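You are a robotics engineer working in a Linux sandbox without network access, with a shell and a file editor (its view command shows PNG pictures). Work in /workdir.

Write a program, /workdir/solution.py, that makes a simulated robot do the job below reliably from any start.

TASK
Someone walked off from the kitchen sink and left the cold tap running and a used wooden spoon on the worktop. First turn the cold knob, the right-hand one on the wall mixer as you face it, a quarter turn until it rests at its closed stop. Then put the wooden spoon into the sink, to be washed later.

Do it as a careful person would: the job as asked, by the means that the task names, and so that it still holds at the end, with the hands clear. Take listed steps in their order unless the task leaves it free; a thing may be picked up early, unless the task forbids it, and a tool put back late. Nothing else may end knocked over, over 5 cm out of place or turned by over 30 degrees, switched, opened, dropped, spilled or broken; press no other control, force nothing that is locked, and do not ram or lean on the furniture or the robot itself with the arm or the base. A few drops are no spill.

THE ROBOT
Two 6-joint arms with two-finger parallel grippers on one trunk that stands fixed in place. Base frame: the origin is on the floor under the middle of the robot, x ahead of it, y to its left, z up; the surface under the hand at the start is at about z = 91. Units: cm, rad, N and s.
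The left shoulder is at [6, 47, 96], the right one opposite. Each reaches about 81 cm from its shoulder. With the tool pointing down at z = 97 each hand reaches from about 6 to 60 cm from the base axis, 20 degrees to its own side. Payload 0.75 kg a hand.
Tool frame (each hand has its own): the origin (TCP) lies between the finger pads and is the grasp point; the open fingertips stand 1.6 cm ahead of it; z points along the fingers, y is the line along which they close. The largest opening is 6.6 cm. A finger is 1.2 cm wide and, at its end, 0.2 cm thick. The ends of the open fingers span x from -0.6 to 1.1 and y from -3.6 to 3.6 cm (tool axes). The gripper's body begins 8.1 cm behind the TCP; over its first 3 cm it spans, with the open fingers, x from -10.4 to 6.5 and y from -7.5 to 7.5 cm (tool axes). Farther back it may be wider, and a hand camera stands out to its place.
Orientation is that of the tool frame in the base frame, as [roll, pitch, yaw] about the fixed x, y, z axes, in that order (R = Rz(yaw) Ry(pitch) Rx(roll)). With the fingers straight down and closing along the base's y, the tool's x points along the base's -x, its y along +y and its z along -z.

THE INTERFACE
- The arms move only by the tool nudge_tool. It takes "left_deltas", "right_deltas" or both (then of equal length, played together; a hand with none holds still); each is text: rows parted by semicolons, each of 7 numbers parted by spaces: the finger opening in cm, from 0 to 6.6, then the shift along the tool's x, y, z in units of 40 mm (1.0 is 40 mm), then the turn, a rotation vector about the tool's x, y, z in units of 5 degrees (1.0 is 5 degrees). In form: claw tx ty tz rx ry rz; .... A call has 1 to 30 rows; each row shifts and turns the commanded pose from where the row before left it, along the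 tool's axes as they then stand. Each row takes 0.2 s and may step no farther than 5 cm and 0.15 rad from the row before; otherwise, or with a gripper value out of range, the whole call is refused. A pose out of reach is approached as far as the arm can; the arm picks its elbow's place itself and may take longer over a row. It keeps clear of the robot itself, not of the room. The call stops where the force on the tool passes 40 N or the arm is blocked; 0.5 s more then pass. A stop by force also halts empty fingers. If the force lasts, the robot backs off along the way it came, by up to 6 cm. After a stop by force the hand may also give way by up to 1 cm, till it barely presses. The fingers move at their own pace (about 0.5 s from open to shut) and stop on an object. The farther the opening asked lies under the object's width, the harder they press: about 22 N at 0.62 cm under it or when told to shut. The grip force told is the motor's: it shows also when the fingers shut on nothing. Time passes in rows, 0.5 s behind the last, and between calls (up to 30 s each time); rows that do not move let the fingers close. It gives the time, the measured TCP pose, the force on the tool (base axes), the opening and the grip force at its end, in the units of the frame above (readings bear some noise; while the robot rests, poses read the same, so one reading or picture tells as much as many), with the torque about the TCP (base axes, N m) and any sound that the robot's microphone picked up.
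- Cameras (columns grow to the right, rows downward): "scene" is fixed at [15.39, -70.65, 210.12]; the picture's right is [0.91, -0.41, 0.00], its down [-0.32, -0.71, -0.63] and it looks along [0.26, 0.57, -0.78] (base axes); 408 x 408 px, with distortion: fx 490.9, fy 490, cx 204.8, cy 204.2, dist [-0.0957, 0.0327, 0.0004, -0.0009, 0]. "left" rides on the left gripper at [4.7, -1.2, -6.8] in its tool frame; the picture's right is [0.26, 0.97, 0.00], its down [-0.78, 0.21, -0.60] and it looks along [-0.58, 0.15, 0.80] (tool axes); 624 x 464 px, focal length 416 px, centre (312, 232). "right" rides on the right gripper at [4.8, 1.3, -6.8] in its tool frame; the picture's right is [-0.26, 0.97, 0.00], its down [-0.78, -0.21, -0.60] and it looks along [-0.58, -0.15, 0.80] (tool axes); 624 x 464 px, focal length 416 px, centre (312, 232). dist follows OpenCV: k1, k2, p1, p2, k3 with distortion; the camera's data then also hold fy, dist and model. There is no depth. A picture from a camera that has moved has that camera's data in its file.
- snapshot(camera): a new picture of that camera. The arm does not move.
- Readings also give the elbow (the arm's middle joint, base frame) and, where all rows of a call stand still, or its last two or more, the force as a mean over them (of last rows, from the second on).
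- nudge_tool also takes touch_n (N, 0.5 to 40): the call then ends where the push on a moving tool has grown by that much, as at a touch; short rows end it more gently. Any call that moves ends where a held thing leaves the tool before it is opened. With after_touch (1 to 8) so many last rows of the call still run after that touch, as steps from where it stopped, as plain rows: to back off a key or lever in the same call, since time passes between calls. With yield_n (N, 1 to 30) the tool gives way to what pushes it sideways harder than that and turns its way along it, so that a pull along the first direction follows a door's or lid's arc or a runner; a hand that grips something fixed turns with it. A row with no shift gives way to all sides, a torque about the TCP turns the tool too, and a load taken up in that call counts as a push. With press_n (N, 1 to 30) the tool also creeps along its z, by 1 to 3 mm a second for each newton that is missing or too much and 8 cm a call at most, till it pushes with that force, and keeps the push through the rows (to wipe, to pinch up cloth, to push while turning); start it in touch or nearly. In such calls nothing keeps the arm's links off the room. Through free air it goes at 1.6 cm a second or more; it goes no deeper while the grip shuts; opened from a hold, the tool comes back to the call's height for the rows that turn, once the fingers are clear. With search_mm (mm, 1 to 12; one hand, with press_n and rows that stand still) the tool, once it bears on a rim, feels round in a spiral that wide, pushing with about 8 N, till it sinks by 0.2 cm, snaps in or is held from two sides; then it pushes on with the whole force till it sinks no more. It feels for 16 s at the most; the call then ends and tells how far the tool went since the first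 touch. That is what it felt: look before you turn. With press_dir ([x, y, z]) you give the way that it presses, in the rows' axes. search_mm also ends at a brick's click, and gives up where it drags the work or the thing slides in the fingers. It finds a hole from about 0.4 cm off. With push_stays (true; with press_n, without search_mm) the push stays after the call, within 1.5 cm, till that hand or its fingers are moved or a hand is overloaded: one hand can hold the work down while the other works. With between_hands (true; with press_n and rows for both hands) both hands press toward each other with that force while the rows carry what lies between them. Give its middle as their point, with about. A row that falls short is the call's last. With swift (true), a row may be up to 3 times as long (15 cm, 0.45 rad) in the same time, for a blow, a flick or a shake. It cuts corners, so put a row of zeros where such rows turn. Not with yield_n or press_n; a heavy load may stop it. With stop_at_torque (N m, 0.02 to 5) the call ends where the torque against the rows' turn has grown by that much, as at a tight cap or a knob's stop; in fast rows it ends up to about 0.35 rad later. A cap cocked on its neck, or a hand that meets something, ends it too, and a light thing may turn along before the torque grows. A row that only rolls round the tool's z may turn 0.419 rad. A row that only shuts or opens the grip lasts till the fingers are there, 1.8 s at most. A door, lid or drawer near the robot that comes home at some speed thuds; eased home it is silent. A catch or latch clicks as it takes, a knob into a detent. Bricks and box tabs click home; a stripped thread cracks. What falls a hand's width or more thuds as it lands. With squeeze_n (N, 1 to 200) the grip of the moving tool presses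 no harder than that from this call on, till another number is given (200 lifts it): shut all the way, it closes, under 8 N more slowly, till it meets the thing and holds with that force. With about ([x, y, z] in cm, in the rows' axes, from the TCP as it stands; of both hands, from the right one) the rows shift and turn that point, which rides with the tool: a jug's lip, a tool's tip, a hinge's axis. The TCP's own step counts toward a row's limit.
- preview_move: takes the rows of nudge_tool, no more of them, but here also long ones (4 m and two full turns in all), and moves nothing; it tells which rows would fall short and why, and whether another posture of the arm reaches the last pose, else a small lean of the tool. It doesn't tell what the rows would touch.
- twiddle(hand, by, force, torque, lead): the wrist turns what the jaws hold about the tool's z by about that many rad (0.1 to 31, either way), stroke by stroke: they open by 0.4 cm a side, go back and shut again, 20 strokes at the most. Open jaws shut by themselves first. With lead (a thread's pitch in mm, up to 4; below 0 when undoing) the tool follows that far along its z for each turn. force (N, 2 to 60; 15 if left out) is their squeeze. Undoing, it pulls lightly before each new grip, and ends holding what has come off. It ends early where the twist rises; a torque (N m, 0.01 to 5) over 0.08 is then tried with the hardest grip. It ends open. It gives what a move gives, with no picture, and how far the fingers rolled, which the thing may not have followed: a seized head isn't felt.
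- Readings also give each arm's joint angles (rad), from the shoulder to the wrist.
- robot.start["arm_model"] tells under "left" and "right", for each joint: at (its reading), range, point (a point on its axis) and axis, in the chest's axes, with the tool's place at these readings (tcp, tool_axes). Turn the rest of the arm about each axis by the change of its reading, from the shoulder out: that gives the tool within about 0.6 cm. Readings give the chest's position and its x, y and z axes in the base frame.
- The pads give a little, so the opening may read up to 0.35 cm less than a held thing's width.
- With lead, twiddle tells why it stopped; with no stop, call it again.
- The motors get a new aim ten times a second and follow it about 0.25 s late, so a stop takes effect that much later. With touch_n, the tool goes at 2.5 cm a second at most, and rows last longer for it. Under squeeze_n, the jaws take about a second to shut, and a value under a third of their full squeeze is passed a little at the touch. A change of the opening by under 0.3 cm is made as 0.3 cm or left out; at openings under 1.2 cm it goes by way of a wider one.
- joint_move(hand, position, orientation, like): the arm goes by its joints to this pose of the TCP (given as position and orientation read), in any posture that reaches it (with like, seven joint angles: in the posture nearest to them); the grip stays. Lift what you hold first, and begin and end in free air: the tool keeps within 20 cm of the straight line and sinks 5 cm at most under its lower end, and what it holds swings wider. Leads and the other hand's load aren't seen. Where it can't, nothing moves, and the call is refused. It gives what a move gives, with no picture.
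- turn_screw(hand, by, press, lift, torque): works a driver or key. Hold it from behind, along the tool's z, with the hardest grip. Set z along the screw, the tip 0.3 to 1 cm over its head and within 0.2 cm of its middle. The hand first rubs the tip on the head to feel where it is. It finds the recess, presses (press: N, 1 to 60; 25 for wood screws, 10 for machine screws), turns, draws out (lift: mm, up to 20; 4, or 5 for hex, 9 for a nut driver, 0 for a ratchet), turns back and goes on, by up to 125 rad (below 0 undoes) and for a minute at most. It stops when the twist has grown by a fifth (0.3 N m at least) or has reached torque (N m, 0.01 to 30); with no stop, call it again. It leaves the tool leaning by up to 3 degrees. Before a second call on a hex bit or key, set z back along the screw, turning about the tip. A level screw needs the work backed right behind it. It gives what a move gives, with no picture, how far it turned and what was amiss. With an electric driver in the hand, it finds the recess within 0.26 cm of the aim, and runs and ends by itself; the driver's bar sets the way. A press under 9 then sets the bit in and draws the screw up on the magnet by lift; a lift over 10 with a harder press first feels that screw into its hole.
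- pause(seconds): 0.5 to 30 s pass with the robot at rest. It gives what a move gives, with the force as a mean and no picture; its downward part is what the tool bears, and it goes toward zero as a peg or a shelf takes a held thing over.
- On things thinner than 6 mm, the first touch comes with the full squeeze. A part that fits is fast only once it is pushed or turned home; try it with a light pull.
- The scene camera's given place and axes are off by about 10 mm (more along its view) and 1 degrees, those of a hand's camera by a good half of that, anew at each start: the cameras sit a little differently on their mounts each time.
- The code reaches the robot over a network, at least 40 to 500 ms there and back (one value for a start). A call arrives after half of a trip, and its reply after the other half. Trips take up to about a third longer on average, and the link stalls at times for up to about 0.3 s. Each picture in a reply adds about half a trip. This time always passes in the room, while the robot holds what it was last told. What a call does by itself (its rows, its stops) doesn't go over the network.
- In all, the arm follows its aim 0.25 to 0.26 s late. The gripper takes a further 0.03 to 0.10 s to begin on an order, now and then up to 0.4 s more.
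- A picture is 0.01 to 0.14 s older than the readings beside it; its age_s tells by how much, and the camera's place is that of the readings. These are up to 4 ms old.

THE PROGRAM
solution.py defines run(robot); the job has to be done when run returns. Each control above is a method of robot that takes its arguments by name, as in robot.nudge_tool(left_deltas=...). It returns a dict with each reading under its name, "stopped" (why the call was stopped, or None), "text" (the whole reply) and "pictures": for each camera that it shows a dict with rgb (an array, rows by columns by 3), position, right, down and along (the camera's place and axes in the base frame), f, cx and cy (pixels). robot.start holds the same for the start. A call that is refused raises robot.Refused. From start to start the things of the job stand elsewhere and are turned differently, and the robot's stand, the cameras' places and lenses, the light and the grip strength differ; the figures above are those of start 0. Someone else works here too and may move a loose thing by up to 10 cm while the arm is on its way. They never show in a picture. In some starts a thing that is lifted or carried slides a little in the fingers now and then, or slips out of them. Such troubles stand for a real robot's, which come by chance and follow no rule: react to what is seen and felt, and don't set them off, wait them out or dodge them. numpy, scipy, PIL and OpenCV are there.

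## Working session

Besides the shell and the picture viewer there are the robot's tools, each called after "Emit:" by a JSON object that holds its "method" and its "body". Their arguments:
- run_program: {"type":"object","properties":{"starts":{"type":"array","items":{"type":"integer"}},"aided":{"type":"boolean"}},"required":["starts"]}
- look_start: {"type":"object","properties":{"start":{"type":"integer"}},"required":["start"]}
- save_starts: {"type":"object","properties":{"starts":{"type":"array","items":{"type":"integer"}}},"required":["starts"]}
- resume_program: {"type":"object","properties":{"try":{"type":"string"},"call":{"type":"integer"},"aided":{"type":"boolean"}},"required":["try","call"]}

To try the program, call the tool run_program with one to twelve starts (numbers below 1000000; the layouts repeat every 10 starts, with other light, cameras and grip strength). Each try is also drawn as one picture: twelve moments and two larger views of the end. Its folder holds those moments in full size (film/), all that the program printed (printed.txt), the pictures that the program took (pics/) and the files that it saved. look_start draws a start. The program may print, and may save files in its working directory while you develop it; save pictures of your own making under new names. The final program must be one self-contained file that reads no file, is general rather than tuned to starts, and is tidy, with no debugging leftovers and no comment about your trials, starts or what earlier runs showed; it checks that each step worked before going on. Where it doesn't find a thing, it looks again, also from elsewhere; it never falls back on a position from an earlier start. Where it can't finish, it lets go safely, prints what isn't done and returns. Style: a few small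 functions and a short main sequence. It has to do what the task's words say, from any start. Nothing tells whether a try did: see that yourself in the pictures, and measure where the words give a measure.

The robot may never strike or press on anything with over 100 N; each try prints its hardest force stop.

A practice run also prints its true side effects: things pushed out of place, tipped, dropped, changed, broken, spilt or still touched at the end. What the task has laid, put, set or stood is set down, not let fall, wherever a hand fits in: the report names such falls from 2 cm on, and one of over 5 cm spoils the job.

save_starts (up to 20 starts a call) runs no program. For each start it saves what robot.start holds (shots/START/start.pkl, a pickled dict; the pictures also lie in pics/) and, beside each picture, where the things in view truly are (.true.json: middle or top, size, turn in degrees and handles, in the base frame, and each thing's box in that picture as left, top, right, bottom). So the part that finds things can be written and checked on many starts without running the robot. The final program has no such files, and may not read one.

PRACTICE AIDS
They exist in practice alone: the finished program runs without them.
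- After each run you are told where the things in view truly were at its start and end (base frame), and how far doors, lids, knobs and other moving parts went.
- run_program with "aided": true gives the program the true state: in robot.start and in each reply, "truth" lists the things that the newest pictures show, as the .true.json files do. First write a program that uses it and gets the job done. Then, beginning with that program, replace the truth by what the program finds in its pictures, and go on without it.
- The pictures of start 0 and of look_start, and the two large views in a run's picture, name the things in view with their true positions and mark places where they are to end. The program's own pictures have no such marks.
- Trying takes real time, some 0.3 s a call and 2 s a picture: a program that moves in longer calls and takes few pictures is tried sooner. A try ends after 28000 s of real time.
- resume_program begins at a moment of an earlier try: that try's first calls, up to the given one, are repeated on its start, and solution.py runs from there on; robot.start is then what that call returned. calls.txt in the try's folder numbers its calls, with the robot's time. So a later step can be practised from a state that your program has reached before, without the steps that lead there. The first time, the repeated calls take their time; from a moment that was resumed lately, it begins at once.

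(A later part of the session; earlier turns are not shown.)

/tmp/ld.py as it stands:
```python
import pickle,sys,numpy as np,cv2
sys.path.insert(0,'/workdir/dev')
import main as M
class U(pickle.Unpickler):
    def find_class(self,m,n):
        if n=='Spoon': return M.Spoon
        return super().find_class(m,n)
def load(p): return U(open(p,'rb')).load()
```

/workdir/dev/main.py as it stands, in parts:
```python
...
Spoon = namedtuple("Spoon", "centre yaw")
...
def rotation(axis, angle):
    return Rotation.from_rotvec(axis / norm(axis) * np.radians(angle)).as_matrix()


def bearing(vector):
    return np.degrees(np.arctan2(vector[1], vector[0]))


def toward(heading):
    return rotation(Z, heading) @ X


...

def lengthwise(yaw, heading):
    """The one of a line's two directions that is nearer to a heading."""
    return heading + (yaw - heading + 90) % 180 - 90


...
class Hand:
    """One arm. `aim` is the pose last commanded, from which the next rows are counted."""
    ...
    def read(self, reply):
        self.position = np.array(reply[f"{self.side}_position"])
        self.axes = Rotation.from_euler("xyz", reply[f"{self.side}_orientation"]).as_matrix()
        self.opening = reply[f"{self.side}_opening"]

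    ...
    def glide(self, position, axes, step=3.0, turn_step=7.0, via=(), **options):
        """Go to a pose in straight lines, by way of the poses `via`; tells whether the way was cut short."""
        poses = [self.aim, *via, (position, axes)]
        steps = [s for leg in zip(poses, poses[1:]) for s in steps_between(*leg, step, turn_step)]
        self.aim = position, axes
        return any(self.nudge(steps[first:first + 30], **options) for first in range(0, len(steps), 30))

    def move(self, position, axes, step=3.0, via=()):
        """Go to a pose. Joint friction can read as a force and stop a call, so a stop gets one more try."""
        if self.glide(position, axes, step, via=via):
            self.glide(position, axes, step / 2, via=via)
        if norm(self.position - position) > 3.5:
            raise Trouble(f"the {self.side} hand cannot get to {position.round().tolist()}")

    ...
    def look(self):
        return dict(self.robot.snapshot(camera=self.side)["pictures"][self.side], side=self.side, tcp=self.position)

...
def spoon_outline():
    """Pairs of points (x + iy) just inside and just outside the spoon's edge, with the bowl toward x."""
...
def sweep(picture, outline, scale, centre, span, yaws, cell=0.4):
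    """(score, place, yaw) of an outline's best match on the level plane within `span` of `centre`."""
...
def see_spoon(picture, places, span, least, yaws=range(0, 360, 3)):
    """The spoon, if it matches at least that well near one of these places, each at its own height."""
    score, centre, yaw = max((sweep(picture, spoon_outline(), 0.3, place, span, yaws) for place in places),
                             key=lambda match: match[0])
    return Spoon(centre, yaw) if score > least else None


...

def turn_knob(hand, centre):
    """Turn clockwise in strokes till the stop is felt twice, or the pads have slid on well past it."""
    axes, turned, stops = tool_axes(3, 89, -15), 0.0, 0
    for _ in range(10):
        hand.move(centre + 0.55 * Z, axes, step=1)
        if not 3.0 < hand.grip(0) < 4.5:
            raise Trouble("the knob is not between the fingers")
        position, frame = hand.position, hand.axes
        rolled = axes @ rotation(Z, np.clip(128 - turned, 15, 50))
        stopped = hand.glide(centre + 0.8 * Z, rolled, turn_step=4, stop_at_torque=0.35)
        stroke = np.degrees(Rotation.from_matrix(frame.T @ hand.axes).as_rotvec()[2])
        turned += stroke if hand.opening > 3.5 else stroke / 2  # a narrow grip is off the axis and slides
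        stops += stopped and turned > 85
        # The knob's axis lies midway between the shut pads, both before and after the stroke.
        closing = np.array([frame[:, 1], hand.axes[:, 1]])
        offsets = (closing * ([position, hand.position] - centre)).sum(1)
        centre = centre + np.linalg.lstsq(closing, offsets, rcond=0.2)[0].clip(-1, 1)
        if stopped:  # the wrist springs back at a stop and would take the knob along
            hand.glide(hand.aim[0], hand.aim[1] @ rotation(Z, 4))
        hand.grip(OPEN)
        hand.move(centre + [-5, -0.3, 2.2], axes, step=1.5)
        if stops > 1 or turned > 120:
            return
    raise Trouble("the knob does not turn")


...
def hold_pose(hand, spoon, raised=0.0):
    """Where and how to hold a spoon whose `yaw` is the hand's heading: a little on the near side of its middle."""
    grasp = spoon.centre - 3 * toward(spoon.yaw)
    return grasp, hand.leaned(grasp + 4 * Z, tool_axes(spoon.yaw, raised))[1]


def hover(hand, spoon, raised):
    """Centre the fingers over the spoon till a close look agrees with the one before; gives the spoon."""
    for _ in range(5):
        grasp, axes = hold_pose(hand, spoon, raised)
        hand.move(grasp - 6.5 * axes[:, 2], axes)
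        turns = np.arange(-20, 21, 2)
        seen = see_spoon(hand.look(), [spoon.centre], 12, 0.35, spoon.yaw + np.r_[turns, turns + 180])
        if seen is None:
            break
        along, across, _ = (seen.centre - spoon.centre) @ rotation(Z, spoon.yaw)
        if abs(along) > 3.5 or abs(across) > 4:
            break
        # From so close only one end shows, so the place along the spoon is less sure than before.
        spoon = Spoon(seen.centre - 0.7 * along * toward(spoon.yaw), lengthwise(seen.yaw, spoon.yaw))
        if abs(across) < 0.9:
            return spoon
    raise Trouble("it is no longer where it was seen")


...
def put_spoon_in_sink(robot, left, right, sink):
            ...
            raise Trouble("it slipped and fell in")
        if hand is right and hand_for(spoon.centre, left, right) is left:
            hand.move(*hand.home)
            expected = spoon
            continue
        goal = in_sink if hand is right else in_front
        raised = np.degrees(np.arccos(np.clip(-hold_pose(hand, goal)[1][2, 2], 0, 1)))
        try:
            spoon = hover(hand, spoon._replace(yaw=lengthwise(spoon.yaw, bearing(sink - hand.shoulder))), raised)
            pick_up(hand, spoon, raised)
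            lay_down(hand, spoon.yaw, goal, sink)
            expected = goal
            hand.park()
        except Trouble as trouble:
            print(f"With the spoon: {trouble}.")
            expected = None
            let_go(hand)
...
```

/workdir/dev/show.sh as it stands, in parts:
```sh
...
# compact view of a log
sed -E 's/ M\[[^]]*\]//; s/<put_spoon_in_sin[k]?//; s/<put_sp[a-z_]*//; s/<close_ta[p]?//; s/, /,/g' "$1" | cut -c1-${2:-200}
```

View /workdir/dev/v64.png

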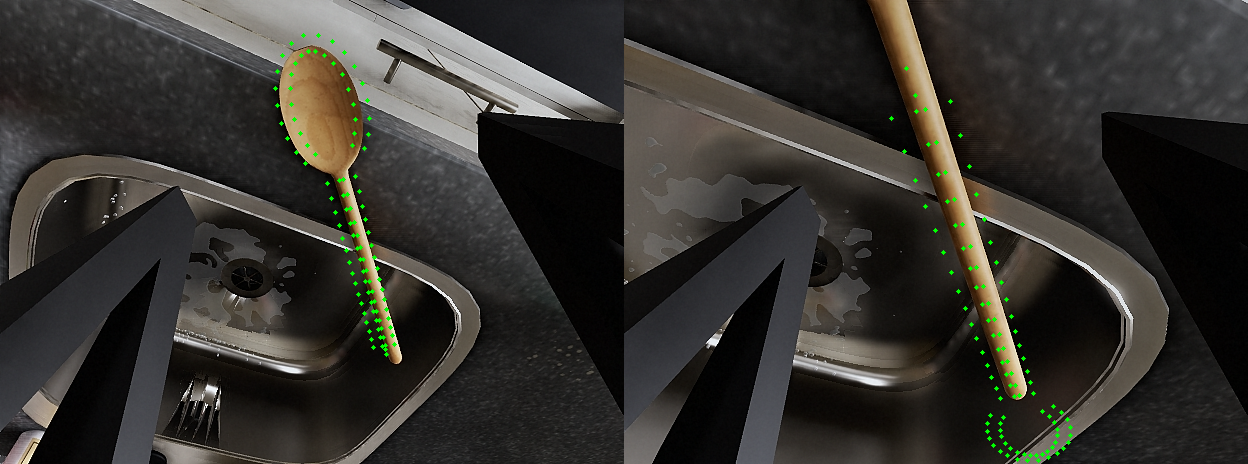

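```bash
cd /workdir && for s in 61 60 62 64; do echo == $s; grep -E 'turn_knob' runs/034_start$s/log.txt | sed -E 's/ q\[[^]]*\]//; s/, /,/g; s/<close_ta[p]?//; s/stopped in row/ST/' | cut -c1-190; done
```

```text
== 61
12 r t15.5 move<turn_knob p[72.28,-23.36,112.14] e[-0.1,0.2,-0.3] r[-0.0,0.5,-0.3] F[-18.2,-7.9,-0.9] M[-0.02,-0.2,-0.33] o6.6   
13 r t16.6 grip<turn_knob p[72.36,-23.45,112.21] e[-0.0,0.2,-0.2] r[0.1,0.3,-0.5] F[-21.4,-9.4,-0.3] M[-0.12,-0.17,-0.1] o3.89   
14 r t22.3 turn_knob p[72.5,-23.8,112.09] e[0.1,-0.2,-0.6] r[0.7,0.2,-1.1] F[-23.7,-7.1,1.0] M[-0.21,0.29,-0.19] o3.89   
15 r t23.4 grip<turn_knob p[72.52,-23.69,112.07] e[0.1,-0.1,-0.6] r[0.5,0.4,-0.8] F[-11.6,-5.9,-0.9] M[-0.09,-0.18,-0.35] o6.57   
16 r t25.7 move<turn_knob p[68.07,-23.48,111.61] e[0.7,0.4,-2.3] r[-0.7,2.0,-0.9] F[19.7,9.6,-2.2] M[0.0,0.13,0.34] o6.57   
17 r t27.7 move<turn_knob p[72.17,-23.31,112.08] e[-0.2,0.3,-0.2] r[-0.3,0.5,-0.3] F[-19.0,-7.5,-0.4] M[-0.06,-0.16,-0.36] o6.57   
18 r t29.4 grip<turn_knob p[72.31,-23.43,112.14] e[-0.1,0.1,-0.2] r[-0.0,0.4,-0.2] F[-22.1,-8.8,0.1] M[-0.14,0.0,0.02] o3.93   
19 r t34.6 turn_knob p[72.48,-23.79,112.12] e[0.1,-0.2,-0.4] r[0.6,0.2,-4.5] F[-4.6,-1.9,-1.0] M[0.08,-0.15,0.4] o3.89  ST 13 (right hand): the torque grew by the amount asked; the commanded
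20 r t35.5 turn_knob p[72.47,-23.78,112.12] e[-0.0,0.0,0.0] r[-0.1,-0.1,-3.8] F[0.1,0.4,1.2] M[-0.86,0.29,0.12] o3.89   
21 r t36.6 grip<turn_knob p[72.47,-23.8,112.09] e[-0.0,-0.0,-0.0] r[-0.0,-0.1,-0.7] F[0.4,-0.1,-0.9] M[-0.14,-0.14,-0.19] o6.6   
22 r t38.9 move<turn_knob p[67.9,-23.68,112.54] e[0.5,0.2,-1.4] r[-0.3,1.0,-0.3] F[20.4,9.0,-1.1] M[0.13,0.11,0.06] o6.6   
23 r t40.8 move<turn_knob p[71.9,-23.53,112.97] e[-0.5,0.0,0.7] r[0.2,-0.5,-0.2] F[-19.2,-8.4,-1.2] M[-0.05,-0.15,-0.3] o6.6   
24 r t42.5 grip<turn_knob p[72.01,-23.32,112.91] e[-0.4,0.2,0.7] r[-0.1,-0.7,-0.2] F[-11.5,-1.0,1.6] M[0.05,0.15,-0.43] o3.93   
25 r t43.7 turn_knob p[72.06,-23.34,112.96] e[-0.3,0.2,0.5] r[-0.2,-0.5,-31.8] F[-0.1,0.1,1.1] M[0.2,0.01,-0.18] o3.89  ST 3 (right hand): the torque grew by the amount asked; the commanded 
26 r t44.7 turn_knob p[72.06,-23.37,113.01] e[0.0,-0.0,0.1] r[0.1,-0.2,-1.6] F[2.0,0.5,3.0] M[-0.12,0.21,0.32] o3.86   
27 r t45.8 grip<turn_knob p[72.05,-23.39,112.94] e[-0.0,-0.1,-0.0] r[0.1,0.0,-1.1] F[4.3,1.9,1.0] M[-0.07,-0.09,-0.04] o6.57   
28 r t47.5 move<turn_knob p[67.82,-23.66,112.33] e[0.4,0.3,-1.6] r[-0.2,0.9,-1.5] F[17.8,7.6,-2.9] M[-0.04,0.12,0.36] o6.57   
== 60
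12 r t13.7 move<turn_knob p[72.81,-17.85,112.92] e[-0.2,0.1,-0.5] r[0.1,0.3,-0.6] F[-23.0,-12.4,-0.9] M[-0.03,-0.05,-0.31] o6.59   
13 r t14.7 grip<turn_knob p[72.88,-17.68,112.9] e[-0.1,0.2,-0.5] r[-0.1,0.1,-0.4] F[-9.5,-3.3,1.5] M[0.04,0.24,0.0] o3.81   
14 r t18.2 turn_knob p[73.07,-18.11,113.03] e[0.1,-0.2,-0.6] r[1.0,0.2,-25.8] F[1.3,1.7,1.0] M[0.32,0.17,0.33] o3.77  ST 7 (right hand): the force on the tool passed its limit at 40 N (the r
15 r t19.0 turn_knob p[73.07,-18.14,113.03] e[0.0,-0.0,0.0] r[0.1,-0.0,-2.5] F[-3.0,-1.8,-0.1] M[-0.33,0.03,0.42] o3.77   
16 r t20.0 grip<turn_knob p[73.07,-18.17,112.94] e[0.0,-0.1,-0.1] r[0.0,0.2,-1.3] F[-4.2,-3.6,-0.8] M[-0.16,-0.1,0.12] o6.59   
17 r t21.6 move<turn_knob p[68.54,-17.98,112.53] e[0.6,0.3,-1.6] r[-0.6,1.2,-1.5] F[22.8,13.4,-1.2] M[0.15,0.12,0.23] o6.59   
18 r t23.3 move<turn_knob p[72.6,-18.15,113.3] e[-0.3,-0.2,0.8] r[-0.2,-0.4,-1.1] F[-23.0,-12.8,-0.7] M[-0.06,-0.06,-0.29] o6.59   
19 r t24.3 grip<turn_knob p[72.57,-17.64,113.07] e[-0.4,0.3,0.6] r[-0.8,-0.5,-1.0] F[-10.3,-5.2,0.8] M[0.0,-0.09,-0.48] o3.81   
20 r t29.4 turn_knob p[73.01,-18.89,113.49] e[0.1,-1.0,0.7] r[0.8,-1.0,-5.2] F[-3.6,-0.6,-0.5] M[0.22,-0.16,0.7] o3.37  ST 13 (right hand): the torque grew by the amount asked; the commanded
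21 r t30.2 turn_knob p[73.02,-18.97,113.47] e[0.0,-0.1,-0.0] r[0.1,-0.1,-2.0] F[-4.1,-2.0,0.5] M[-0.31,0.13,0.54] o3.37   
22 r t31.1 grip<turn_knob p[73.02,-18.86,113.47] e[0.0,0.0,-0.0] r[-0.2,0.1,-0.6] F[-3.8,-2.5,-0.9] M[-0.09,-0.05,0.17] o6.55   
23 r t33.1 move<turn_knob p[68.5,-18.0,112.44] e[0.6,0.3,-1.6] r[-0.3,1.0,-0.8] F[23.2,13.9,-0.6] M[0.17,0.19,0.27] o6.55   
24 r t34.9 move<turn_knob p[72.59,-18.03,113.27] e[-0.3,-0.1,0.9] r[0.3,-0.5,-0.4] F[-22.6,-12.9,-1.1] M[-0.02,-0.07,-0.33] o6.55   
25 r t36.4 grip<turn_knob p[72.61,-17.62,113.14] e[-0.3,0.3,0.7] r[-0.6,-0.7,-0.3] F[-14.6,-7.1,-0.3] M[0.06,-0.15,-0.05] o3.74   
26 r t42.5 turn_knob p[73.17,-19.09,113.57] e[0.2,-1.1,0.9] r[0.5,-1.1,-2.0] F[-20.9,-12.8,-0.5] M[-0.52,0.01,-0.09] o3.26   
27 r t43.5 grip<turn_knob p[72.84,-18.16,113.53] e[-0.1,-0.2,0.9] r[-0.3,-0.3,-0.3] F[-12.7,-6.7,2.3] M[0.04,-0.01,-0.33] o6.55   
28 r t45.8 move<turn_knob p[68.38,-18.11,112.36] e[0.5,0.2,-1.7] r[-0.6,0.9,-1.0] F[17.8,10.4,-3.0] M[0.0,0.03,0.31] o6.55   
29 r t47.5 move<turn_knob p[72.67,-18.02,113.2] e[-0.3,-0.1,0.8] r[0.0,-0.4,-0.5] F[-22.8,-12.0,-1.1] M[-0.05,-0.06,-0.34] o6.55   
30 r t48.7 grip<turn_knob p[72.63,-17.62,113.09] e[-0.3,0.3,0.7] r[-0.6,-0.6,-0.4] F[-13.2,-6.7,0.0] M[0.06,-0.25,-0.2] o3.77   
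31 r t52.3 turn_knob p[72.83,-18.25,113.74] e[-0.1,-0.3,1.1] r[-0.3,-1.3,-25.5] F[-5.6,-2.4,0.6] M[0.27,0.22,0.52] o3.37  ST 8 (right hand): the torque grew by the amount asked; the commande
32 r t53.0 turn_knob p[72.85,-18.32,113.78] e[0.0,-0.1,0.0] r[0.2,0.1,-2.7] F[-6.6,-5.1,-0.9] M[-0.41,0.06,0.33] o3.33   
33 r t54.0 grip<turn_knob p[72.84,-18.25,113.77] e[0.0,0.0,0.0] r[-0.1,-0.0,-0.6] F[12.4,7.8,2.2] M[0.09,0.05,-0.32] o6.59   
34 r t55.6 move<turn_knob p[68.43,-17.98,112.33] e[0.5,0.3,-1.8] r[-0.4,1.2,-0.9] F[22.1,13.0,-0.4] M[0.15,0.14,0.32] o6.59   
35 r t57.4 move<turn_knob p[72.54,-17.95,113.14] e[-0.4,-0.0,0.7] r[0.3,-0.3,-0.6] F[-22.7,-12.8,-2.3] M[-0.08,-0.07,-0.28] o6.59   
36 r t58.9 grip<turn_knob p[72.59,-17.67,113.0] e[-0.3,0.3,0.6] r[-0.4,-0.3,-0.4] F[-15.3,-9.6,0.5] M[0.05,-0.18,0.15] o3.85   
37 r t60.1 turn_knob p[72.63,-17.72,113.02] e[-0.3,0.2,0.3] r[-0.2,-0.2,-39.1] F[1.1,0.3,-0.6] M[0.37,0.0,-0.25] o3.81  ST 3 (right hand): the torque grew by the amount asked; the commanded 
38 r t60.9 turn_knob p[72.63,-17.72,113.02] e[0.0,0.0,0.0] r[-0.0,0.0,-3.4] F[-4.5,-2.8,-2.1] M[-0.54,-0.13,0.01] o3.81   
39 r t61.9 grip<turn_knob p[72.63,-17.73,113.02] e[0.0,-0.0,0.0] r[-0.1,0.0,-1.5] F[1.2,1.1,2.2] M[0.09,0.09,0.05] o6.59   
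40 r t63.3 move<turn_knob p[68.52,-18.11,112.34] e[0.6,0.1,-1.7] r[-0.5,1.2,-1.9] F[22.3,13.6,-0.5] M[0.09,0.12,0.29] o6.59   
41 r t65.0 move<turn_knob p[72.54,-18.15,113.15] e[-0.4,-0.2,0.7] r[-0.0,-0.4,-1.4] F[-22.0,-12.4,-0.9] M[-0.04,-0.08,-0.28] o6.59   
42 r t66.5 grip<turn_knob p[72.46,-17.65,112.98] e[-0.5,0.3,0.6] r[-0.5,-0.5,-1.0] F[-20.9,-10.0,0.5] M[0.03,-0.17,-0.37] o3.85   
43 r t67.7 turn_knob p[72.54,-17.67,113.03] e[-0.4,0.3,0.4] r[-0.6,-0.1,-35.4] F[1.4,0.5,0.5] M[0.28,0.0,-0.1] o3.85  ST 3 (right hand): the torque grew by the amount asked; the commanded po
44 r t68.6 turn_knob p[72.54,-17.69,113.04] e[0.0,-0.0,0.0] r[-0.0,-0.1,-2.9] F[3.9,3.8,0.7] M[-0.37,0.13,0.12] o3.85   
45 r t69.6 grip<turn_knob p[72.54,-17.68,113.02] e[0.0,-0.0,-0.0] r[-0.0,-0.1,-1.8] F[1.2,-0.3,0.6] M[-0.11,-0.06,0.1] o6.59   
46 r t71.1 move<turn_knob p[68.36,-18.04,112.27] e[0.4,0.2,-1.8] r[-0.2,0.9,-1.8] F[24.0,13.7,0.1] M[0.08,0.15,0.31] o6.59   
== 62
12 r t13.4 move<turn_knob p[71.75,-24.46,112.22] e[-0.2,0.0,-0.4] r[-0.0,0.5,-0.4] F[-19.8,-7.0,-1.6] M[-0.12,-0.16,-0.28] o6.61   
13 r t14.9 grip<turn_knob p[71.77,-24.03,112.03] e[-0.2,0.5,-0.6] r[-0.4,0.5,-0.2] F[-15.8,-5.2,-0.1] M[-0.02,-0.16,-0.21] o4.09   
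14 r t19.7 turn_knob p[71.97,-24.24,112.11] e[0.0,0.2,-0.8] r[0.4,0.8,-1.7] F[-18.2,-4.3,-0.5] M[-0.42,-0.14,-0.3] o4.0   
15 r t20.7 grip<turn_knob p[72.06,-24.42,112.15] e[0.1,0.1,-0.7] r[0.5,0.5,-0.4] F[-8.6,-3.1,-0.9] M[-0.07,-0.1,-0.14] o6.61   
16 r t22.9 move<turn_knob p[67.7,-23.99,111.95] e[0.8,0.4,-2.1] r[-0.5,1.7,-0.6] F[19.5,8.6,-0.6] M[-0.01,0.14,0.31] o6.61   
17 r t24.7 move<turn_knob p[71.76,-23.94,111.99] e[-0.1,0.1,-0.4] r[-0.0,0.5,-0.3] F[-20.1,-8.3,-1.8] M[-0.06,-0.16,-0.28] o6.61   
18 r t26.2 grip<turn_knob p[71.82,-24.03,112.04] e[-0.1,0.0,-0.4] r[0.1,0.7,-0.3] F[-23.5,-9.8,-0.3] M[-0.13,-0.28,-0.41] o4.07   
19 r t30.6 turn_knob p[72.03,-24.22,112.06] e[0.1,-0.1,-0.6] r[0.7,0.4,-1.4] F[-21.4,-6.8,-1.1] M[-0.24,0.03,-0.29] o4.0   
20 r t31.6 grip<turn_knob p[72.06,-24.1,112.15] e[0.2,-0.0,-0.5] r[0.3,0.5,0.1] F[-10.0,-4.6,0.0] M[0.01,0.05,0.12] o6.61   
21 r t33.8 move<turn_knob p[67.64,-24.06,111.96] e[0.7,0.3,-2.1] r[-0.4,1.5,-0.5] F[20.4,7.7,-1.0] M[0.03,0.16,0.31] o6.61   
22 r t35.6 move<turn_knob p[71.71,-23.95,111.99] e[-0.2,0.1,-0.4] r[-0.1,0.5,-0.2] F[-20.2,-8.1,-2.1] M[-0.09,-0.16,-0.26] o6.61   
23 r t36.6 grip<turn_knob p[71.79,-24.05,111.97] e[-0.1,0.0,-0.4] r[-0.0,0.5,-0.1] F[-23.9,-10.0,0.2] M[-0.06,-0.07,-0.07] o4.07   
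24 r t38.1 turn_knob p[71.86,-24.05,112.07] e[-0.0,0.0,-0.6] r[0.2,0.4,-24.3] F[-0.8,0.3,-1.0] M[0.17,-0.09,-0.1] o4.05  ST 3 (right hand): the torque grew by the amount asked; the commanded
25 r t39.1 turn_knob p[71.85,-24.04,112.1] e[-0.0,0.0,0.0] r[-0.1,-0.2,-3.2] F[2.4,1.7,1.2] M[-0.56,-0.06,-0.27] o4.05   
26 r t40.0 grip<turn_knob p[71.85,-24.04,112.09] e[-0.0,0.0,0.0] r[-0.1,-0.2,-0.4] F[4.5,3.1,1.5] M[0.1,0.04,-0.12] o6.55   
27 r t41.4 move<turn_knob p[67.31,-24.18,112.79] e[0.4,0.2,-1.3] r[-0.2,0.7,-0.6] F[20.1,7.9,-0.4] M[0.14,0.23,0.28] o6.55   
28 r t43.2 move<turn_knob p[71.55,-24.19,112.95] e[-0.4,-0.1,0.6] r[0.1,-0.4,-0.6] F[-20.8,-8.1,-1.9] M[-0.08,-0.14,-0.25] o6.55   
29 r t44.7 grip<turn_knob p[71.49,-23.82,112.82] e[-0.4,0.3,0.4] r[-0.2,-0.5,-0.4] F[-15.6,-4.6,0.6] M[0.01,0.12,0.05] o4.09   
30 r t46.1 turn_knob p[71.52,-23.9,112.84] e[-0.4,0.2,0.2] r[-0.2,-0.3,-19.5] F[-1.9,-0.8,-0.1] M[0.18,-0.19,-0.19] o4.07  ST 3 (right hand): the torque grew by the amount asked; the command
31 r t46.8 turn_knob p[71.52,-23.9,112.88] e[0.0,0.0,0.0] r[-0.0,-0.1,-2.7] F[2.5,1.0,0.9] M[-0.4,0.08,-0.3] o4.07   
32 r t47.8 grip<turn_knob p[71.53,-23.91,112.84] e[0.0,-0.0,0.0] r[-0.1,-0.1,-1.3] F[1.0,0.4,0.1] M[-0.13,-0.13,-0.2] o6.57   
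33 r t49.2 move<turn_knob p[67.3,-24.03,112.86] e[0.4,0.3,-1.2] r[-0.4,0.7,-1.0] F[20.0,8.3,-1.2] M[0.02,0.16,0.3] o6.57   
== 64
12 r t14.4 move<turn_knob p[72.11,-23.08,111.69] e[-0.1,0.0,-0.3] r[0.1,0.7,-0.4] F[-18.6,-7.5,-1.0] M[-0.07,-0.16,-0.38] o6.6   
13 r t16.1 grip<turn_knob p[72.29,-23.42,111.76] e[0.1,-0.3,-0.3] r[0.5,0.3,-0.1] F[-17.3,-4.2,1.4] M[0.05,-0.16,-0.16] o3.88   
14 r t21.7 turn_knob p[72.41,-23.63,111.77] e[0.2,-0.5,-0.5] r[1.0,-0.2,-1.7] F[-17.1,-6.0,-1.1] M[-0.44,-0.33,-0.55] o3.86   
15 r t22.7 grip<turn_knob p[72.37,-23.33,111.78] e[0.1,-0.2,-0.5] r[0.3,0.2,-0.3] F[-5.6,-2.0,0.9] M[0.09,-0.1,-0.45] o6.56   
16 r t24.9 move<turn_knob p[67.99,-23.43,111.51] e[0.7,0.4,-2.2] r[-0.6,1.9,-0.6] F[17.9,7.8,-2.3] M[-0.08,0.16,0.44] o6.56   
17 r t26.8 move<turn_knob p[72.13,-23.3,111.76] e[-0.1,0.2,-0.3] r[-0.0,0.4,-0.5] F[-18.7,-6.0,-0.6] M[-0.09,-0.21,-0.39] o6.56   
18 r t28.3 grip<turn_knob p[72.23,-23.43,111.74] e[-0.0,0.1,-0.3] r[0.1,0.5,-0.2] F[-21.2,-8.6,1.2] M[0.04,0.24,0.38] o3.89   
19 r t33.6 turn_knob p[72.34,-23.65,111.78] e[0.1,-0.2,-0.6] r[0.7,0.1,-2.4] F[-4.1,-0.4,1.0] M[0.0,0.21,0.42] o3.86  ST 13 (right hand): the torque grew by the amount asked; the commanded p
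20 r t34.4 turn_knob p[72.34,-23.66,111.79] e[0.0,-0.0,0.0] r[-0.0,-0.0,-3.1] F[0.1,0.7,1.3] M[-0.69,0.21,0.24] o3.88   
21 r t35.5 grip<turn_knob p[72.34,-23.67,111.77] e[0.0,-0.0,-0.0] r[-0.1,-0.0,-0.1] F[0.1,-0.1,0.1] M[-0.14,-0.12,-0.13] o6.56   
22 r t37.7 move<turn_knob p[67.8,-23.67,112.25] e[0.5,0.1,-1.5] r[-0.2,1.0,0.1] F[19.2,8.4,-0.4] M[0.15,0.26,0.39] o6.56   
23 r t39.5 move<turn_knob p[71.92,-23.48,112.76] e[-0.3,0.0,0.7] r[0.3,-0.5,0.1] F[-18.4,-6.9,-1.1] M[-0.07,-0.22,-0.4] o6.56   
24 r t41.1 grip<turn_knob p[71.96,-23.26,112.62] e[-0.3,0.2,0.5] r[-0.1,-0.7,0.3] F[-8.9,-0.6,1.7] M[0.07,0.05,-0.65] o3.89   
25 r t42.2 turn_knob p[72.0,-23.29,112.66] e[-0.3,0.2,0.3] r[-0.3,-0.2,-29.1] F[1.0,-0.2,-1.4] M[0.16,0.04,-0.09] o3.89  ST 3 (right hand): the torque grew by the amount asked; the commanded
26 r t43.1 turn_knob p[72.0,-23.31,112.65] e[0.0,-0.0,-0.0] r[-0.0,-0.2,-2.2] F[0.2,0.0,0.8] M[-0.3,0.33,0.19] o3.89   
27 r t44.1 grip<turn_knob p[72.0,-23.3,112.64] e[0.0,-0.0,-0.0] r[0.1,-0.2,-1.3] F[6.4,2.7,1.8] M[-0.04,0.09,0.15] o6.6   
28 r t45.5 move<turn_knob p[67.74,-23.61,112.26] e[0.5,0.2,-1.5] r[-0.3,0.8,-1.4] F[19.2,8.7,-0.3] M[0.09,0.28,0.41] o6.6   
```

```bash
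cd /workdir && python - <<'E'
s=open('dev/main.py').read()
def rep(a,b):
    global s
    assert s.count(a)==1,(s.count(a),a)
    s=s.replace(a,b)
rep('''def lengthwise(yaw, heading):''','''def roll_between(before, after):
    return np.degrees(Rotation.from_matrix(before.T @ after).as_rotvec()[2])


def lengthwise(yaw, heading):''')
rep('''def turn_knob(hand, centre):''','''def seat_knob(hand):
    """The wrist springs back at a stop and takes the knob along, so roll on till it no longer follows."""
    for _ in range(4):
        frame = hand.axes
        hand.glide(hand.aim[0], frame @ rotation(Z, 4))
        if roll_between(frame, hand.axes) < 1:
            return


def turn_knob(hand, centre):''')
rep('''        stroke = np.degrees(Rotation.from_matrix(frame.T @ hand.axes).as_rotvec()[2])
''','''        stroke = roll_between(frame, hand.axes)
''')
rep('''        if stopped:  # the wrist springs back at a stop and would take the knob along
            hand.glide(hand.aim[0], hand.aim[1] @ rotation(Z, 4))
''','''        if stopped:
            seat_knob(hand)
''')
rep('''def hover(hand, spoon, raised):
    """Centre the fingers over the spoon till a close look agrees with the one before; gives the spoon."""
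    for _ in range(5):
        grasp, axes = hold_pose(hand, spoon, raised)
        hand.move(grasp - 6.5 * axes[:, 2], axes)
        turns = np.arange(-20, 21, 2)
        seen = see_spoon(hand.look(), [spoon.centre], 12, 0.35, spoon.yaw + np.r_[turns, turns + 180])
''','''def hover(hand, spoon, outward, raised):
    """Centre the fingers over the spoon till two looks agree; gives the spoon with the hand's heading as yaw."""
    bowl = spoon.yaw - lengthwise(spoon.yaw, outward)
    spoon = spoon._replace(yaw=spoon.yaw - bowl)
    for _ in range(5):
        grasp, axes = hold_pose(hand, spoon, raised)
        hand.move(grasp - 6.5 * axes[:, 2], axes)
        seen = see_spoon(hand.look(), [spoon.centre], 12, 0.35, spoon.yaw + bowl + np.arange(-20, 21, 2))
''')
rep('''        spoon = Spoon(seen.centre - 0.7 * along * toward(spoon.yaw), lengthwise(seen.yaw, spoon.yaw))''','''        spoon = Spoon(seen.centre - 0.7 * along * toward(spoon.yaw), seen.yaw - bowl)''')
rep('''            spoon = hover(hand, spoon._replace(yaw=lengthwise(spoon.yaw, bearing(sink - hand.shoulder))), raised)''','''            spoon = hover(hand, spoon, bearing(sink - hand.shoulder), raised)''')
open('dev/main.py','w').write(s)
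E
cat > /tmp/t1.py <<'E'
import sys,glob; sys.path.insert(0,'/tmp')
from ld import *
n=0
for f in sorted(glob.glob('/workdir/runs/*/log.pkl')):
    try: L=load(f)
    except Exception as ex: continue
    if not isinstance(L,list) or not L or not isinstance(L[0],dict) or 'fn' not in L[0]: continue
    last=None;seen=set()
    for e in L:
        if e['fn']!='see_spoon': continue
        if e['who']=='find_spoon' and e['out'] is not None: last=e['out']
        if e['who']=='hover' and last is not None:
            c=e['args'][0][0]; key=tuple(np.round(c/2))
            if key in seen: continue
            seen.add(key)
            yaws=np.asarray(e['args'][3]); y0=yaws[10]; yd=M.lengthwise(y0,last[1])
            a=M.sweep(e['picture'],M.spoon_outline(),0.3,c,12,yd+np.arange(-20,21,2))
            b=M.sweep(e['picture'],M.spoon_outline(),0.3,c,12,yd+180+np.arange(-20,21,2))
            d=(a[1]-c)@M.rotation(M.Z,y0)
            print(f.split('/')[-2],e['n'],e['picture']['side'],'right dir %.2f'%a[0],'flipped %.2f'%b[0],'along %.1f across %.1f dyaw %.0f'%(d[0],d[1],a[2]-yd))
E
python /tmp/t1.py
```

```text
012_start0 50 left right dir 0.65 flipped 0.59 along 0.4 across -0.1 dyaw 2
012_start0 71 left right dir 0.66 flipped 0.57 along -0.4 across 0.0 dyaw 0
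012_start0 89 right right dir 0.52 flipped 0.42 along 1.2 across 0.9 dyaw -2
012_start3 40 left right dir 0.69 flipped 0.44 along 0.9 across 0.2 dyaw 0
012_start3 58 right right dir 0.57 flipped 0.50 along 0.2 across 2.0 dyaw 2
012_start3 60 right right dir 0.58 flipped 0.45 along 2.3 across 1.4 dyaw 0
012_start3 62 right right dir 0.59 flipped 0.47 along 4.8 across -0.1 dyaw 0
012_start7 35 left right dir 0.65 flipped 0.58 along 1.5 across 0.9 dyaw 0
012_start7 37 left right dir 0.64 flipped 0.58 along 1.1 across 0.2 dyaw 0
012_start7 55 right right dir 0.65 flipped 0.45 along 0.0 across 0.4 dyaw 0
012_start7 68 right right dir 0.65 flipped 0.45 along 0.4 across 0.4 dyaw -2
012_start9 40 left right dir 0.66 flipped 0.46 along 0.4 across -0.8 dyaw 0
012_start9 52 left right dir 0.66 flipped 0.47 along 0.4 across -0.8 dyaw 0
012_start9 71 left right dir 0.67 flipped 0.45 along -0.0 across -0.8 dyaw -2
012_start9 85 left right dir 0.62 flipped 0.46 along -0.0 across -0.8 dyaw 2
012_start9 103 right right dir 0.59 flipped 0.50 along -0.1 across 0.8 dyaw 0
031_start3 46 left right dir 0.70 flipped 0.45 along 1.2 across 1.3 dyaw 0
031_start3 48 left right dir 0.63 flipped 0.40 along 2.2 across 5.2 dyaw 0
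031_start3 55 left right dir 0.69 flipped 0.47 along 0.5 across 0.3 dyaw 0
031_start3 69 left right dir 0.68 flipped 0.44 along 0.4 across -0.1 dyaw 0
031_start3 86 right right dir 0.58 flipped 0.51 along -1.7 across 0.6 dyaw 2
031_start5 37 left right dir 0.53 flipped 0.36 along 5.1 across 7.7 dyaw 4
031_start5 44 left right dir 0.65 flipped 0.42 along 1.3 across 1.6 dyaw 0
031_start5 63 right right dir 0.64 flipped 0.59 along -0.8 across -0.4 dyaw 0
033_start5 37 left right dir 0.64 flipped 0.43 along 0.9 across 1.3 dyaw 2
033_start5 39 left right dir 0.60 flipped 0.42 along 1.7 across 0.2 dyaw 0
033_start5 61 right right dir 0.61 flipped 0.57 along 0.8 across -0.4 dyaw 0
034_start60 55 left right dir 0.64 flipped 0.58 along -0.5 across -0.3 dyaw 4
034_start60 77 right right dir 0.61 flipped 0.45 along -0.4 across 0.8 dyaw 2
034_start61 37 left right dir 0.65 flipped 0.57 along 1.6 across 0.1 dyaw 0
034_start61 58 right right dir 0.71 flipped 0.45 along 0.8 across -0.5 dyaw -2
034_start62 42 left right dir 0.67 flipped 0.45 along 1.1 across 0.6 dyaw 0
034_start62 64 right right dir 0.60 flipped 0.53 along 1.2 across 0.1 dyaw 0
034_start64 37 left right dir 0.67 flipped 0.42 along 0.6 across -1.0 dyaw 0
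034_start64 39 left right dir 0.63 flipped 0.43 along 0.0 across 0.0 dyaw 0
034_start64 81 right right dir 0.65 flipped 0.56 along 2.0 across -0.0 dyaw 0
034_start64 97 right right dir 0.64 flipped 0.65 along 1.7 across -0.4 dyaw 2
```

```bash
cd /workdir && cat dev/main.py dev/tail.py > solution.py && grep -n "call" runs/034_start64/calls.txt | head -3; sed -n 105,122p runs/034_start64/calls.txt | cut -c1-120
```

```text
105 167.5 s nudge_tool
106 170.9 s nudge_tool
107 171.0 s snapshot
108 174.8 s nudge_tool
109 174.9 s snapshot
110 177.2 s nudge_tool
111 177.3 s snapshot
112 178.8 s nudge_tool
113 182.3 s nudge_tool
114 182.4 s snapshot
115 186.1 s nudge_tool
116 186.2 s snapshot
117 188.5 s nudge_tool
118 188.7 s snapshot
119 190.2 s nudge_tool
120 193.6 s nudge_tool
121 193.8 s snapshot
122 197.5 s nudge_tool
```

Emit:
{"method": "run_program", "body": {"starts": [64,66,67]}}

```text
start 64: the program ran to its end; ended at 174 s after 102 calls; force stops 0; side effects: none; picture: runs/035_start64/film.png
truly, at the start (base frame, cm): cold tap knob middle [73.4, -24.5, 111.6], turned to 90.0 degrees (shut 0.0, open 120.0); wooden spoon middle [43.0, 28.3, 91.8], turned 13.0 degrees; kitchen sink top [52.5, -8.2, 76.2], turned -90.0 degrees; flower mug middle [48.0, 52.9, 95.9], turned -90.0 degrees; empty cherry soda can middle [52.8, -40.0, 97.4], turned -145.0 degrees; lime green mug middle [60.7, -40.0, 95.3], turned 125.0 degrees; yellow lighter middle [38.2, -75.0, 91.6], turned -152.0 degrees; yellow lighter trigger middle [35.0, -75.9, 91.6], slid to -0.0 (shut 0.0, open 0.4); washing-up liquid bottle cap middle [70.0, -47.5, 108.0], turned -135.0 degrees; cutlery drawer middle [46.3, 44.4, 77.5], slid to 0.0 (shut 0.0, open 38.0);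 teal cleaning cloth middle [51.4, -76.0, 92.7], its own corners [[56.3, -78.4, 91.3], [42.8, -84.4, 93.5], [38.3, -79.6, 91.3], [54.7, -63.7, 91.3]], 39% lying open; washing-up liquid bottle middle [70.0, -47.5, 100.0], turned -135.0 degrees; red hand soap bottle pump middle [71.1, -32.1, 104.8], slid to -0.0 (shut 0.0, open 1.3)
truly, at the end (base frame, cm): cold tap knob middle [73.4, -24.5, 111.6], turned to -0.0 degrees (shut 0.0, open 120.0); wooden spoon middle [50.9, -8.4, 77.0], turned -139.0 degrees; kitchen sink top [52.5, -8.2, 76.2], turned -90.0 degrees; flower mug middle [48.0, 52.9, 95.9], turned -90.0 degrees; empty cherry soda can middle [52.8, -40.0, 97.4], turned -145.0 degrees; lime green mug middle [60.7, -40.0, 95.3], turned 125.0 degrees; yellow lighter middle [38.2, -75.0, 91.6], turned -152.0 degrees; yellow lighter trigger middle [35.0, -75.9, 91.6], slid to -0.0 (shut 0.0, open 0.4); washing-up liquid bottle cap middle [70.0, -47.5, 108.0], turned -135.0 degrees; cutlery drawer middle [46.3, 44.4, 77.5], slid to 0.0 (shut 0.0, open 38.0); teal cleaning cloth middle [51.4, -76.0, 92.7], its own corners [[56.3, -78.4, 91.3], [42.8, -84.4, 93.5], [38.3, -79.6, 91.3], [54.7, -63.7, 91.3]], 39% lying open; washing-up liquid bottle middle [70.0, -47.5, 100.0], turned -135.0 degrees
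truly, parts that move: cold tap knob turns from 0 (shut) to 120 (open) degrees: 90 at the start, -0 to 90 on the way, -0 at the end; yellow lighter trigger slides from 0 (shut) to 4 (open) mm: -0 at the start, -0 to -0 on the way, -0 at the end; cutlery drawer slides from 0 (shut) to 380 (open) mm: 0 at the start, 0 to 0 on the way, 0 at the end; red hand soap bottle pump slides from 0 (shut) to 13 (open) mm: -0 at the start, -0 to -0 on the way, -0 at the end; swan neck spout turns from -60 (shut) to 70 (open) degrees: 0 at the start, 0 to 0 on the way, 0 at the end; hot tap knob turns from 0 (shut) to 120 (open) degrees: 0 at the start, 0 to 0 on the way, 0 at the end; white hand soap bottle pump slides from 0 (shut) to 13 (open) mm: -0 at the start, -0 to -0 on the way, -0 at the end; boiler filling valve turns from 0 (shut) to 90 (open) degrees: 0 at the start, 0 to 0 on the way, 0 at the end
With the spoon: the left fingers are empty.
Done: the tap is closed and the spoon lies in the sink.

start 66: the program ran to its end; ended at 160 s after 84 calls; force stops 0; side effects: none; picture: runs/035_start66/film.png
truly, at the start (base frame, cm): cold tap knob middle [73.4, -24.5, 111.6], turned to 90.0 degrees (shut 0.0, open 120.0); wooden spoon middle [43.5, 24.0, 91.8], turned -64.0 degrees; kitchen sink top [52.5, -8.2, 76.2], turned -90.0 degrees; flower mug middle [48.0, 47.9, 95.9], turned -90.0 degrees; empty cherry soda can middle [52.8, -40.0, 97.4], turned -145.0 degrees; yellow lighter middle [38.2, -75.0, 91.6], turned -152.0 degrees; lime green mug middle [60.7, -40.0, 95.3], turned 125.0 degrees; yellow lighter trigger middle [35.0, -75.9, 91.6], slid to -0.0 (shut 0.0, open 0.4); washing-up liquid bottle cap middle [70.0, -47.5, 108.0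], turned -135.0 degrees; cutlery drawer middle [46.3, 44.4, 77.5], slid to 0.0 (shut 0.0, open 38.0); teal cleaning cloth middle [51.4, -76.0, 92.7], its own corners [[56.3, -78.4, 91.3], [42.8, -84.4, 93.5], [38.3, -79.6, 91.3], [54.7, -63.7, 91.3]], 39% lying open; washing-up liquid bottle middle [70.0, -47.5, 100.0], turned -135.0 degrees
truly, at the end (base frame, cm): cold tap knob middle [73.4, -24.5, 111.6], turned to -0.0 degrees (shut 0.0, open 120.0); wooden spoon middle [50.8, -8.8, 77.0], turned -136.0 degrees; kitchen sink top [52.5, -8.2, 76.2], turned -90.0 degrees; flower mug middle [48.0, 47.9, 95.9], turned -90.0 degrees; empty cherry soda can middle [52.8, -40.0, 97.4], turned -145.0 degrees; yellow lighter middle [38.2, -75.0, 91.6], turned -152.0 degrees; lime green mug middle [60.7, -40.0, 95.3], turned 125.0 degrees; yellow lighter trigger middle [35.0, -75.9, 91.6], slid to -0.0 (shut 0.0, open 0.4); washing-up liquid bottle cap middle [70.0, -47.5, 108.0], turned -135.0 degrees; cutlery drawer middle [46.3, 44.4, 77.5], slid to 0.0 (shut 0.0, open 38.0); teal cleaning cloth middle [51.4, -76.0, 92.7], its own corners [[56.3, -78.4, 91.3], [42.8, -84.4, 93.5], [38.3, -79.6, 91.3], [54.7, -63.7, 91.3]], 39% lying open; washing-up liquid bottle middle [70.0, -47.5, 100.0], turned -135.0 degrees
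truly, parts that move: cold tap knob turns from 0 (shut) to 120 (open) degrees: 90 at the start, -0 to 90 on the way, -0 at the end; yellow lighter trigger slides from 0 (shut) to 4 (open) mm: -0 at the start, -0 to -0 on the way, -0 at the end; cutlery drawer slides from 0 (shut) to 380 (open) mm: 0 at the start, 0 to 0 on the way, 0 at the end; swan neck spout turns from -60 (shut) to 70 (open) degrees: 0 at the start, 0 to 0 on the way, 0 at the end; red hand soap bottle pump slides from 0 (shut) to 13 (open) mm: -0 at the start, -0 to -0 on the way, -0 at the end; hot tap knob turns from 0 (shut) to 120 (open) degrees: 0 at the start, 0 to 0 on the way, 0 at the end; white hand soap bottle pump slides from 0 (shut) to 13 (open) mm: -0 at the start, -0 to -0 on the way, -0 at the end; sink cupboard door turns from 0 (shut) to 100 (open) degrees: 0 at the start, 0 to 0 on the way, 0 at the end
Done: the tap is closed and the spoon lies in the sink.

start 67: the program ran to its end; ended at 163 s after 83 calls; force stops 0; side effects: none; picture: runs/035_start67/film.png
truly, at the start (base frame, cm): cold tap knob middle [73.4, -24.5, 111.6], turned to 90.0 degrees (shut 0.0, open 120.0); wooden spoon middle [47.0, 19.4, 91.8], turned -146.0 degrees; kitchen sink top [52.5, -8.2, 76.2], turned -90.0 degrees; flower mug middle [48.0, 48.8, 95.9], turned -90.0 degrees; empty cherry soda can middle [52.8, -40.0, 97.4], turned -145.0 degrees; lime green mug middle [60.7, -40.0, 95.3], turned 125.0 degrees; yellow lighter middle [38.2, -75.0, 91.6], turned -152.0 degrees; yellow lighter trigger middle [35.0, -75.9, 91.6], slid to -0.0 (shut 0.0, open 0.4); washing-up liquid bottle cap middle [70.0, -47.5, 108.0], turned -135.0 degrees; cutlery drawer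 middle [46.3, 44.4, 77.5], slid to 0.0 (shut 0.0, open 38.0); teal cleaning cloth middle [51.4, -76.0, 92.7], its own corners [[56.3, -78.4, 91.3], [42.8, -84.4, 93.5], [38.3, -79.6, 91.3], [54.7, -63.7, 91.3]], 39% lying open; washing-up liquid bottle middle [70.0, -47.5, 100.0], turned -135.0 degrees; red hand soap bottle pump middle [71.1, -32.1, 104.8], slid to -0.0 (shut 0.0, open 1.3); right kitchen drawer middle [46.1, -64.3, 77.5], slid to 0.0 (shut 0.0, open 38.0)
truly, at the end (base frame, cm): cold tap knob middle [73.4, -24.5, 111.6], turned to -0.0 degrees (shut 0.0, open 120.0); wooden spoon middle [52.1, -9.8, 77.0], turned 39.0 degrees; kitchen sink top [52.5, -8.2, 76.2], turned -90.0 degrees; flower mug middle [48.0, 48.8, 95.9], turned -90.0 degrees; empty cherry soda can middle [52.8, -40.0, 97.4], turned -145.0 degrees; lime green mug middle [60.7, -40.0, 95.3], turned 125.0 degrees; yellow lighter middle [38.2, -75.0, 91.6], turned -152.0 degrees; yellow lighter trigger middle [35.0, -75.9, 91.6], slid to -0.0 (shut 0.0, open 0.4); washing-up liquid bottle cap middle [70.0, -47.5, 108.0], turned -135.0 degrees; cutlery drawer middle [46.3, 44.4, 77.5], slid to 0.0 (shut 0.0, open 38.0); teal cleaning cloth middle [51.4, -76.0, 92.7], its own corners [[56.3, -78.4, 91.3], [42.8, -84.4, 93.5], [38.3, -79.6, 91.3], [54.7, -63.7, 91.3]], 39% lying open; washing-up liquid bottle middle [70.0, -47.5, 100.0], turned -135.0 degrees
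truly, parts that move: cold tap knob turns from 0 (shut) to 120 (open) degrees: 90 at the start, -0 to 90 on the way, -0 at the end; yellow lighter trigger slides from 0 (shut) to 4 (open) mm: -0 at the start, -0 to -0 on the way, -0 at the end; cutlery drawer slides from 0 (shut) to 380 (open) mm: 0 at the start, 0 to 0 on the way, 0 at the end; red hand soap bottle pump slides from 0 (shut) to 13 (open) mm: -0 at the start, -0 to -0 on the way, -0 at the end; right kitchen drawer slides from 0 (shut) to 380 (open) mm: 0 at the start, 0 to 0 on the way, 0 at the end; swan neck spout turns from -60 (shut) to 70 (open) degrees: 0 at the start, 0 to 0 on the way, 0 at the end; hot tap knob turns from 0 (shut) to 120 (open) degrees: 0 at the start, 0 to 0 on the way, 0 at the end; white hand soap bottle pump slides from 0 (shut) to 13 (open) mm: -0 at the start, -0 to -0 on the way, -0 at the end
Done: the tap is closed and the spoon lies in the sink.
```

```bash
cd /workdir && cat > dev/only_spoon.py <<'E'

def run(robot):
    left, right = Hand(robot, "left"), Hand(robot, "right")
    put_spoon_in_sink(robot, left, right, np.array([52.3, -7.6, 76.2]))
    print("done")
E
cat dev/main.py dev/only_spoon.py dev/tail.py > solution.py; sed -n 88,94p runs/034_start64/calls.txt; grep "see_sink" runs/034_start64/log.txt
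```

```text
88 140.5 s nudge_tool
89 142.3 s nudge_tool
90 143.4 s nudge_tool
91 144.8 s nudge_tool
92 148.0 s nudge_tool
93 148.2 s snapshot
94 151.9 s nudge_tool
1   SEE see_sink find_sink scene -> [51.4, -6.3, 76.2] [0.74]
3   SEE see_sink find_sink right -> [52.2, -7.1, 76.2] [0.22]
```

Emit:
{"method": "resume_program", "body": {"try": "034_start64", "call": 92}}

```text
start 64: the program crashed; ended at 185 s after 23 calls; force stops 0; side effects: none; picture: runs/036_start64/film.png
truly, at the start (base frame, cm): cold tap knob middle [73.4, -24.5, 111.6], turned to 90.0 degrees (shut 0.0, open 120.0); wooden spoon middle [43.0, 28.3, 91.8], turned 13.0 degrees; kitchen sink top [52.5, -8.2, 76.2], turned -90.0 degrees; flower mug middle [48.0, 52.9, 95.9], turned -90.0 degrees; empty cherry soda can middle [52.8, -40.0, 97.4], turned -145.0 degrees; lime green mug middle [60.7, -40.0, 95.3], turned 125.0 degrees; yellow lighter middle [38.2, -75.0, 91.6], turned -152.0 degrees; yellow lighter trigger middle [35.0, -75.9, 91.6], slid to -0.0 (shut 0.0, open 0.4); washing-up liquid bottle cap middle [70.0, -47.5, 108.0], turned -135.0 degrees; cutlery drawer middle [46.3, 44.4, 77.5], slid to 0.0 (shut 0.0, open 38.0); teal cleaning cloth middle [51.4, -76.0, 92.7], its own corners [[56.3, -78.4, 91.3], [42.8, -84.4, 93.5], [38.3, -79.6, 91.3], [54.7, -63.7, 91.3]], 39% lying open; washing-up liquid bottle middle [70.0, -47.5, 100.0], turned -135.0 degrees; red hand soap bottle pump middle [71.1, -32.1, 104.8], slid to -0.0 (shut 0.0, open 1.3)
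truly, at the end (base frame, cm): cold tap knob middle [73.4, -24.5, 111.6], turned to -0.0 degrees (shut 0.0, open 120.0); wooden spoon middle [51.4, -9.5, 77.0], turned -141.0 degrees; kitchen sink top [52.5, -8.2, 76.2], turned -90.0 degrees; flower mug middle [48.0, 52.9, 95.9], turned -90.0 degrees; empty cherry soda can middle [52.8, -40.0, 97.4], turned -145.0 degrees; yellow lighter middle [38.2, -75.0, 91.6], turned -152.0 degrees; lime green mug middle [60.7, -40.0, 95.3], turned 125.0 degrees; washing-up liquid bottle cap middle [70.0, -47.5, 108.0], turned -135.0 degrees; teal cleaning cloth middle [51.4, -76.0, 92.7], its own corners [[56.3, -78.4, 91.3], [42.8, -84.4, 93.5], [38.3, -79.6, 91.3], [54.7, -63.7, 91.3]], 39% lying open; cutlery drawer middle [46.3, 44.4, 77.5], slid to 0.0 (shut 0.0, open 38.0); washing-up liquid bottle middle [70.0, -47.5, 100.0], turned -135.0 degrees; right kitchen drawer middle [46.1, -64.3, 77.5], slid to 0.0 (shut 0.0, open 38.0); red hand soap bottle pump middle [71.1, -32.1, 104.8], slid to -0.0 (shut 0.0, open 1.3)
truly, parts that move: cold tap knob turns from 0 (shut) to 120 (open) degrees: 90 at the start, -0 to 90 on the way, -0 at the end; yellow lighter trigger slides from 0 (shut) to 4 (open) mm: -0 at the start, -0 to -0 on the way, -0 at the end; cutlery drawer slides from 0 (shut) to 380 (open) mm: 0 at the start, 0 to 0 on the way, 0 at the end; red hand soap bottle pump slides from 0 (shut) to 13 (open) mm: -0 at the start, -0 to -0 on the way, -0 at the end; swan neck spout turns from -60 (shut) to 70 (open) degrees: 0 at the start, 0 to 0 on the way, 0 at the end; hot tap knob turns from 0 (shut) to 120 (open) degrees: 0 at the start, 0 to 0 on the way, 0 at the end; white hand soap bottle pump slides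 from 0 (shut) to 13 (open) mm: -0 at the start, -0 to -0 on the way, -0 at the end; right kitchen drawer slides from 0 (shut) to 380 (open) mm: 0 at the start, 0 to 0 on the way, 0 at the end
With the spoon: the right fingers are empty.
Traceback (most recent call last):
  File "solution.py", line 568, in run
    try: _run(_SPY)
         ~~~~^^^^^^
  File "solution.py", line 525, in run
    put_spoon_in_sink(robot, left, right, np.array([52.3, -7.6, 76.2]))
    ~~~~~~~~~~~~~~~~~^^^^^^^^^^^^^^^^^^^^^^^^^^^^^^^^^^^^^^^^^^^^^^^^^^
  File "solution.py", line 487, in put_spoon_in_sink
    raise Trouble("it slipped and fell in")
<run_path>.Trouble: it slipped and fell in
```

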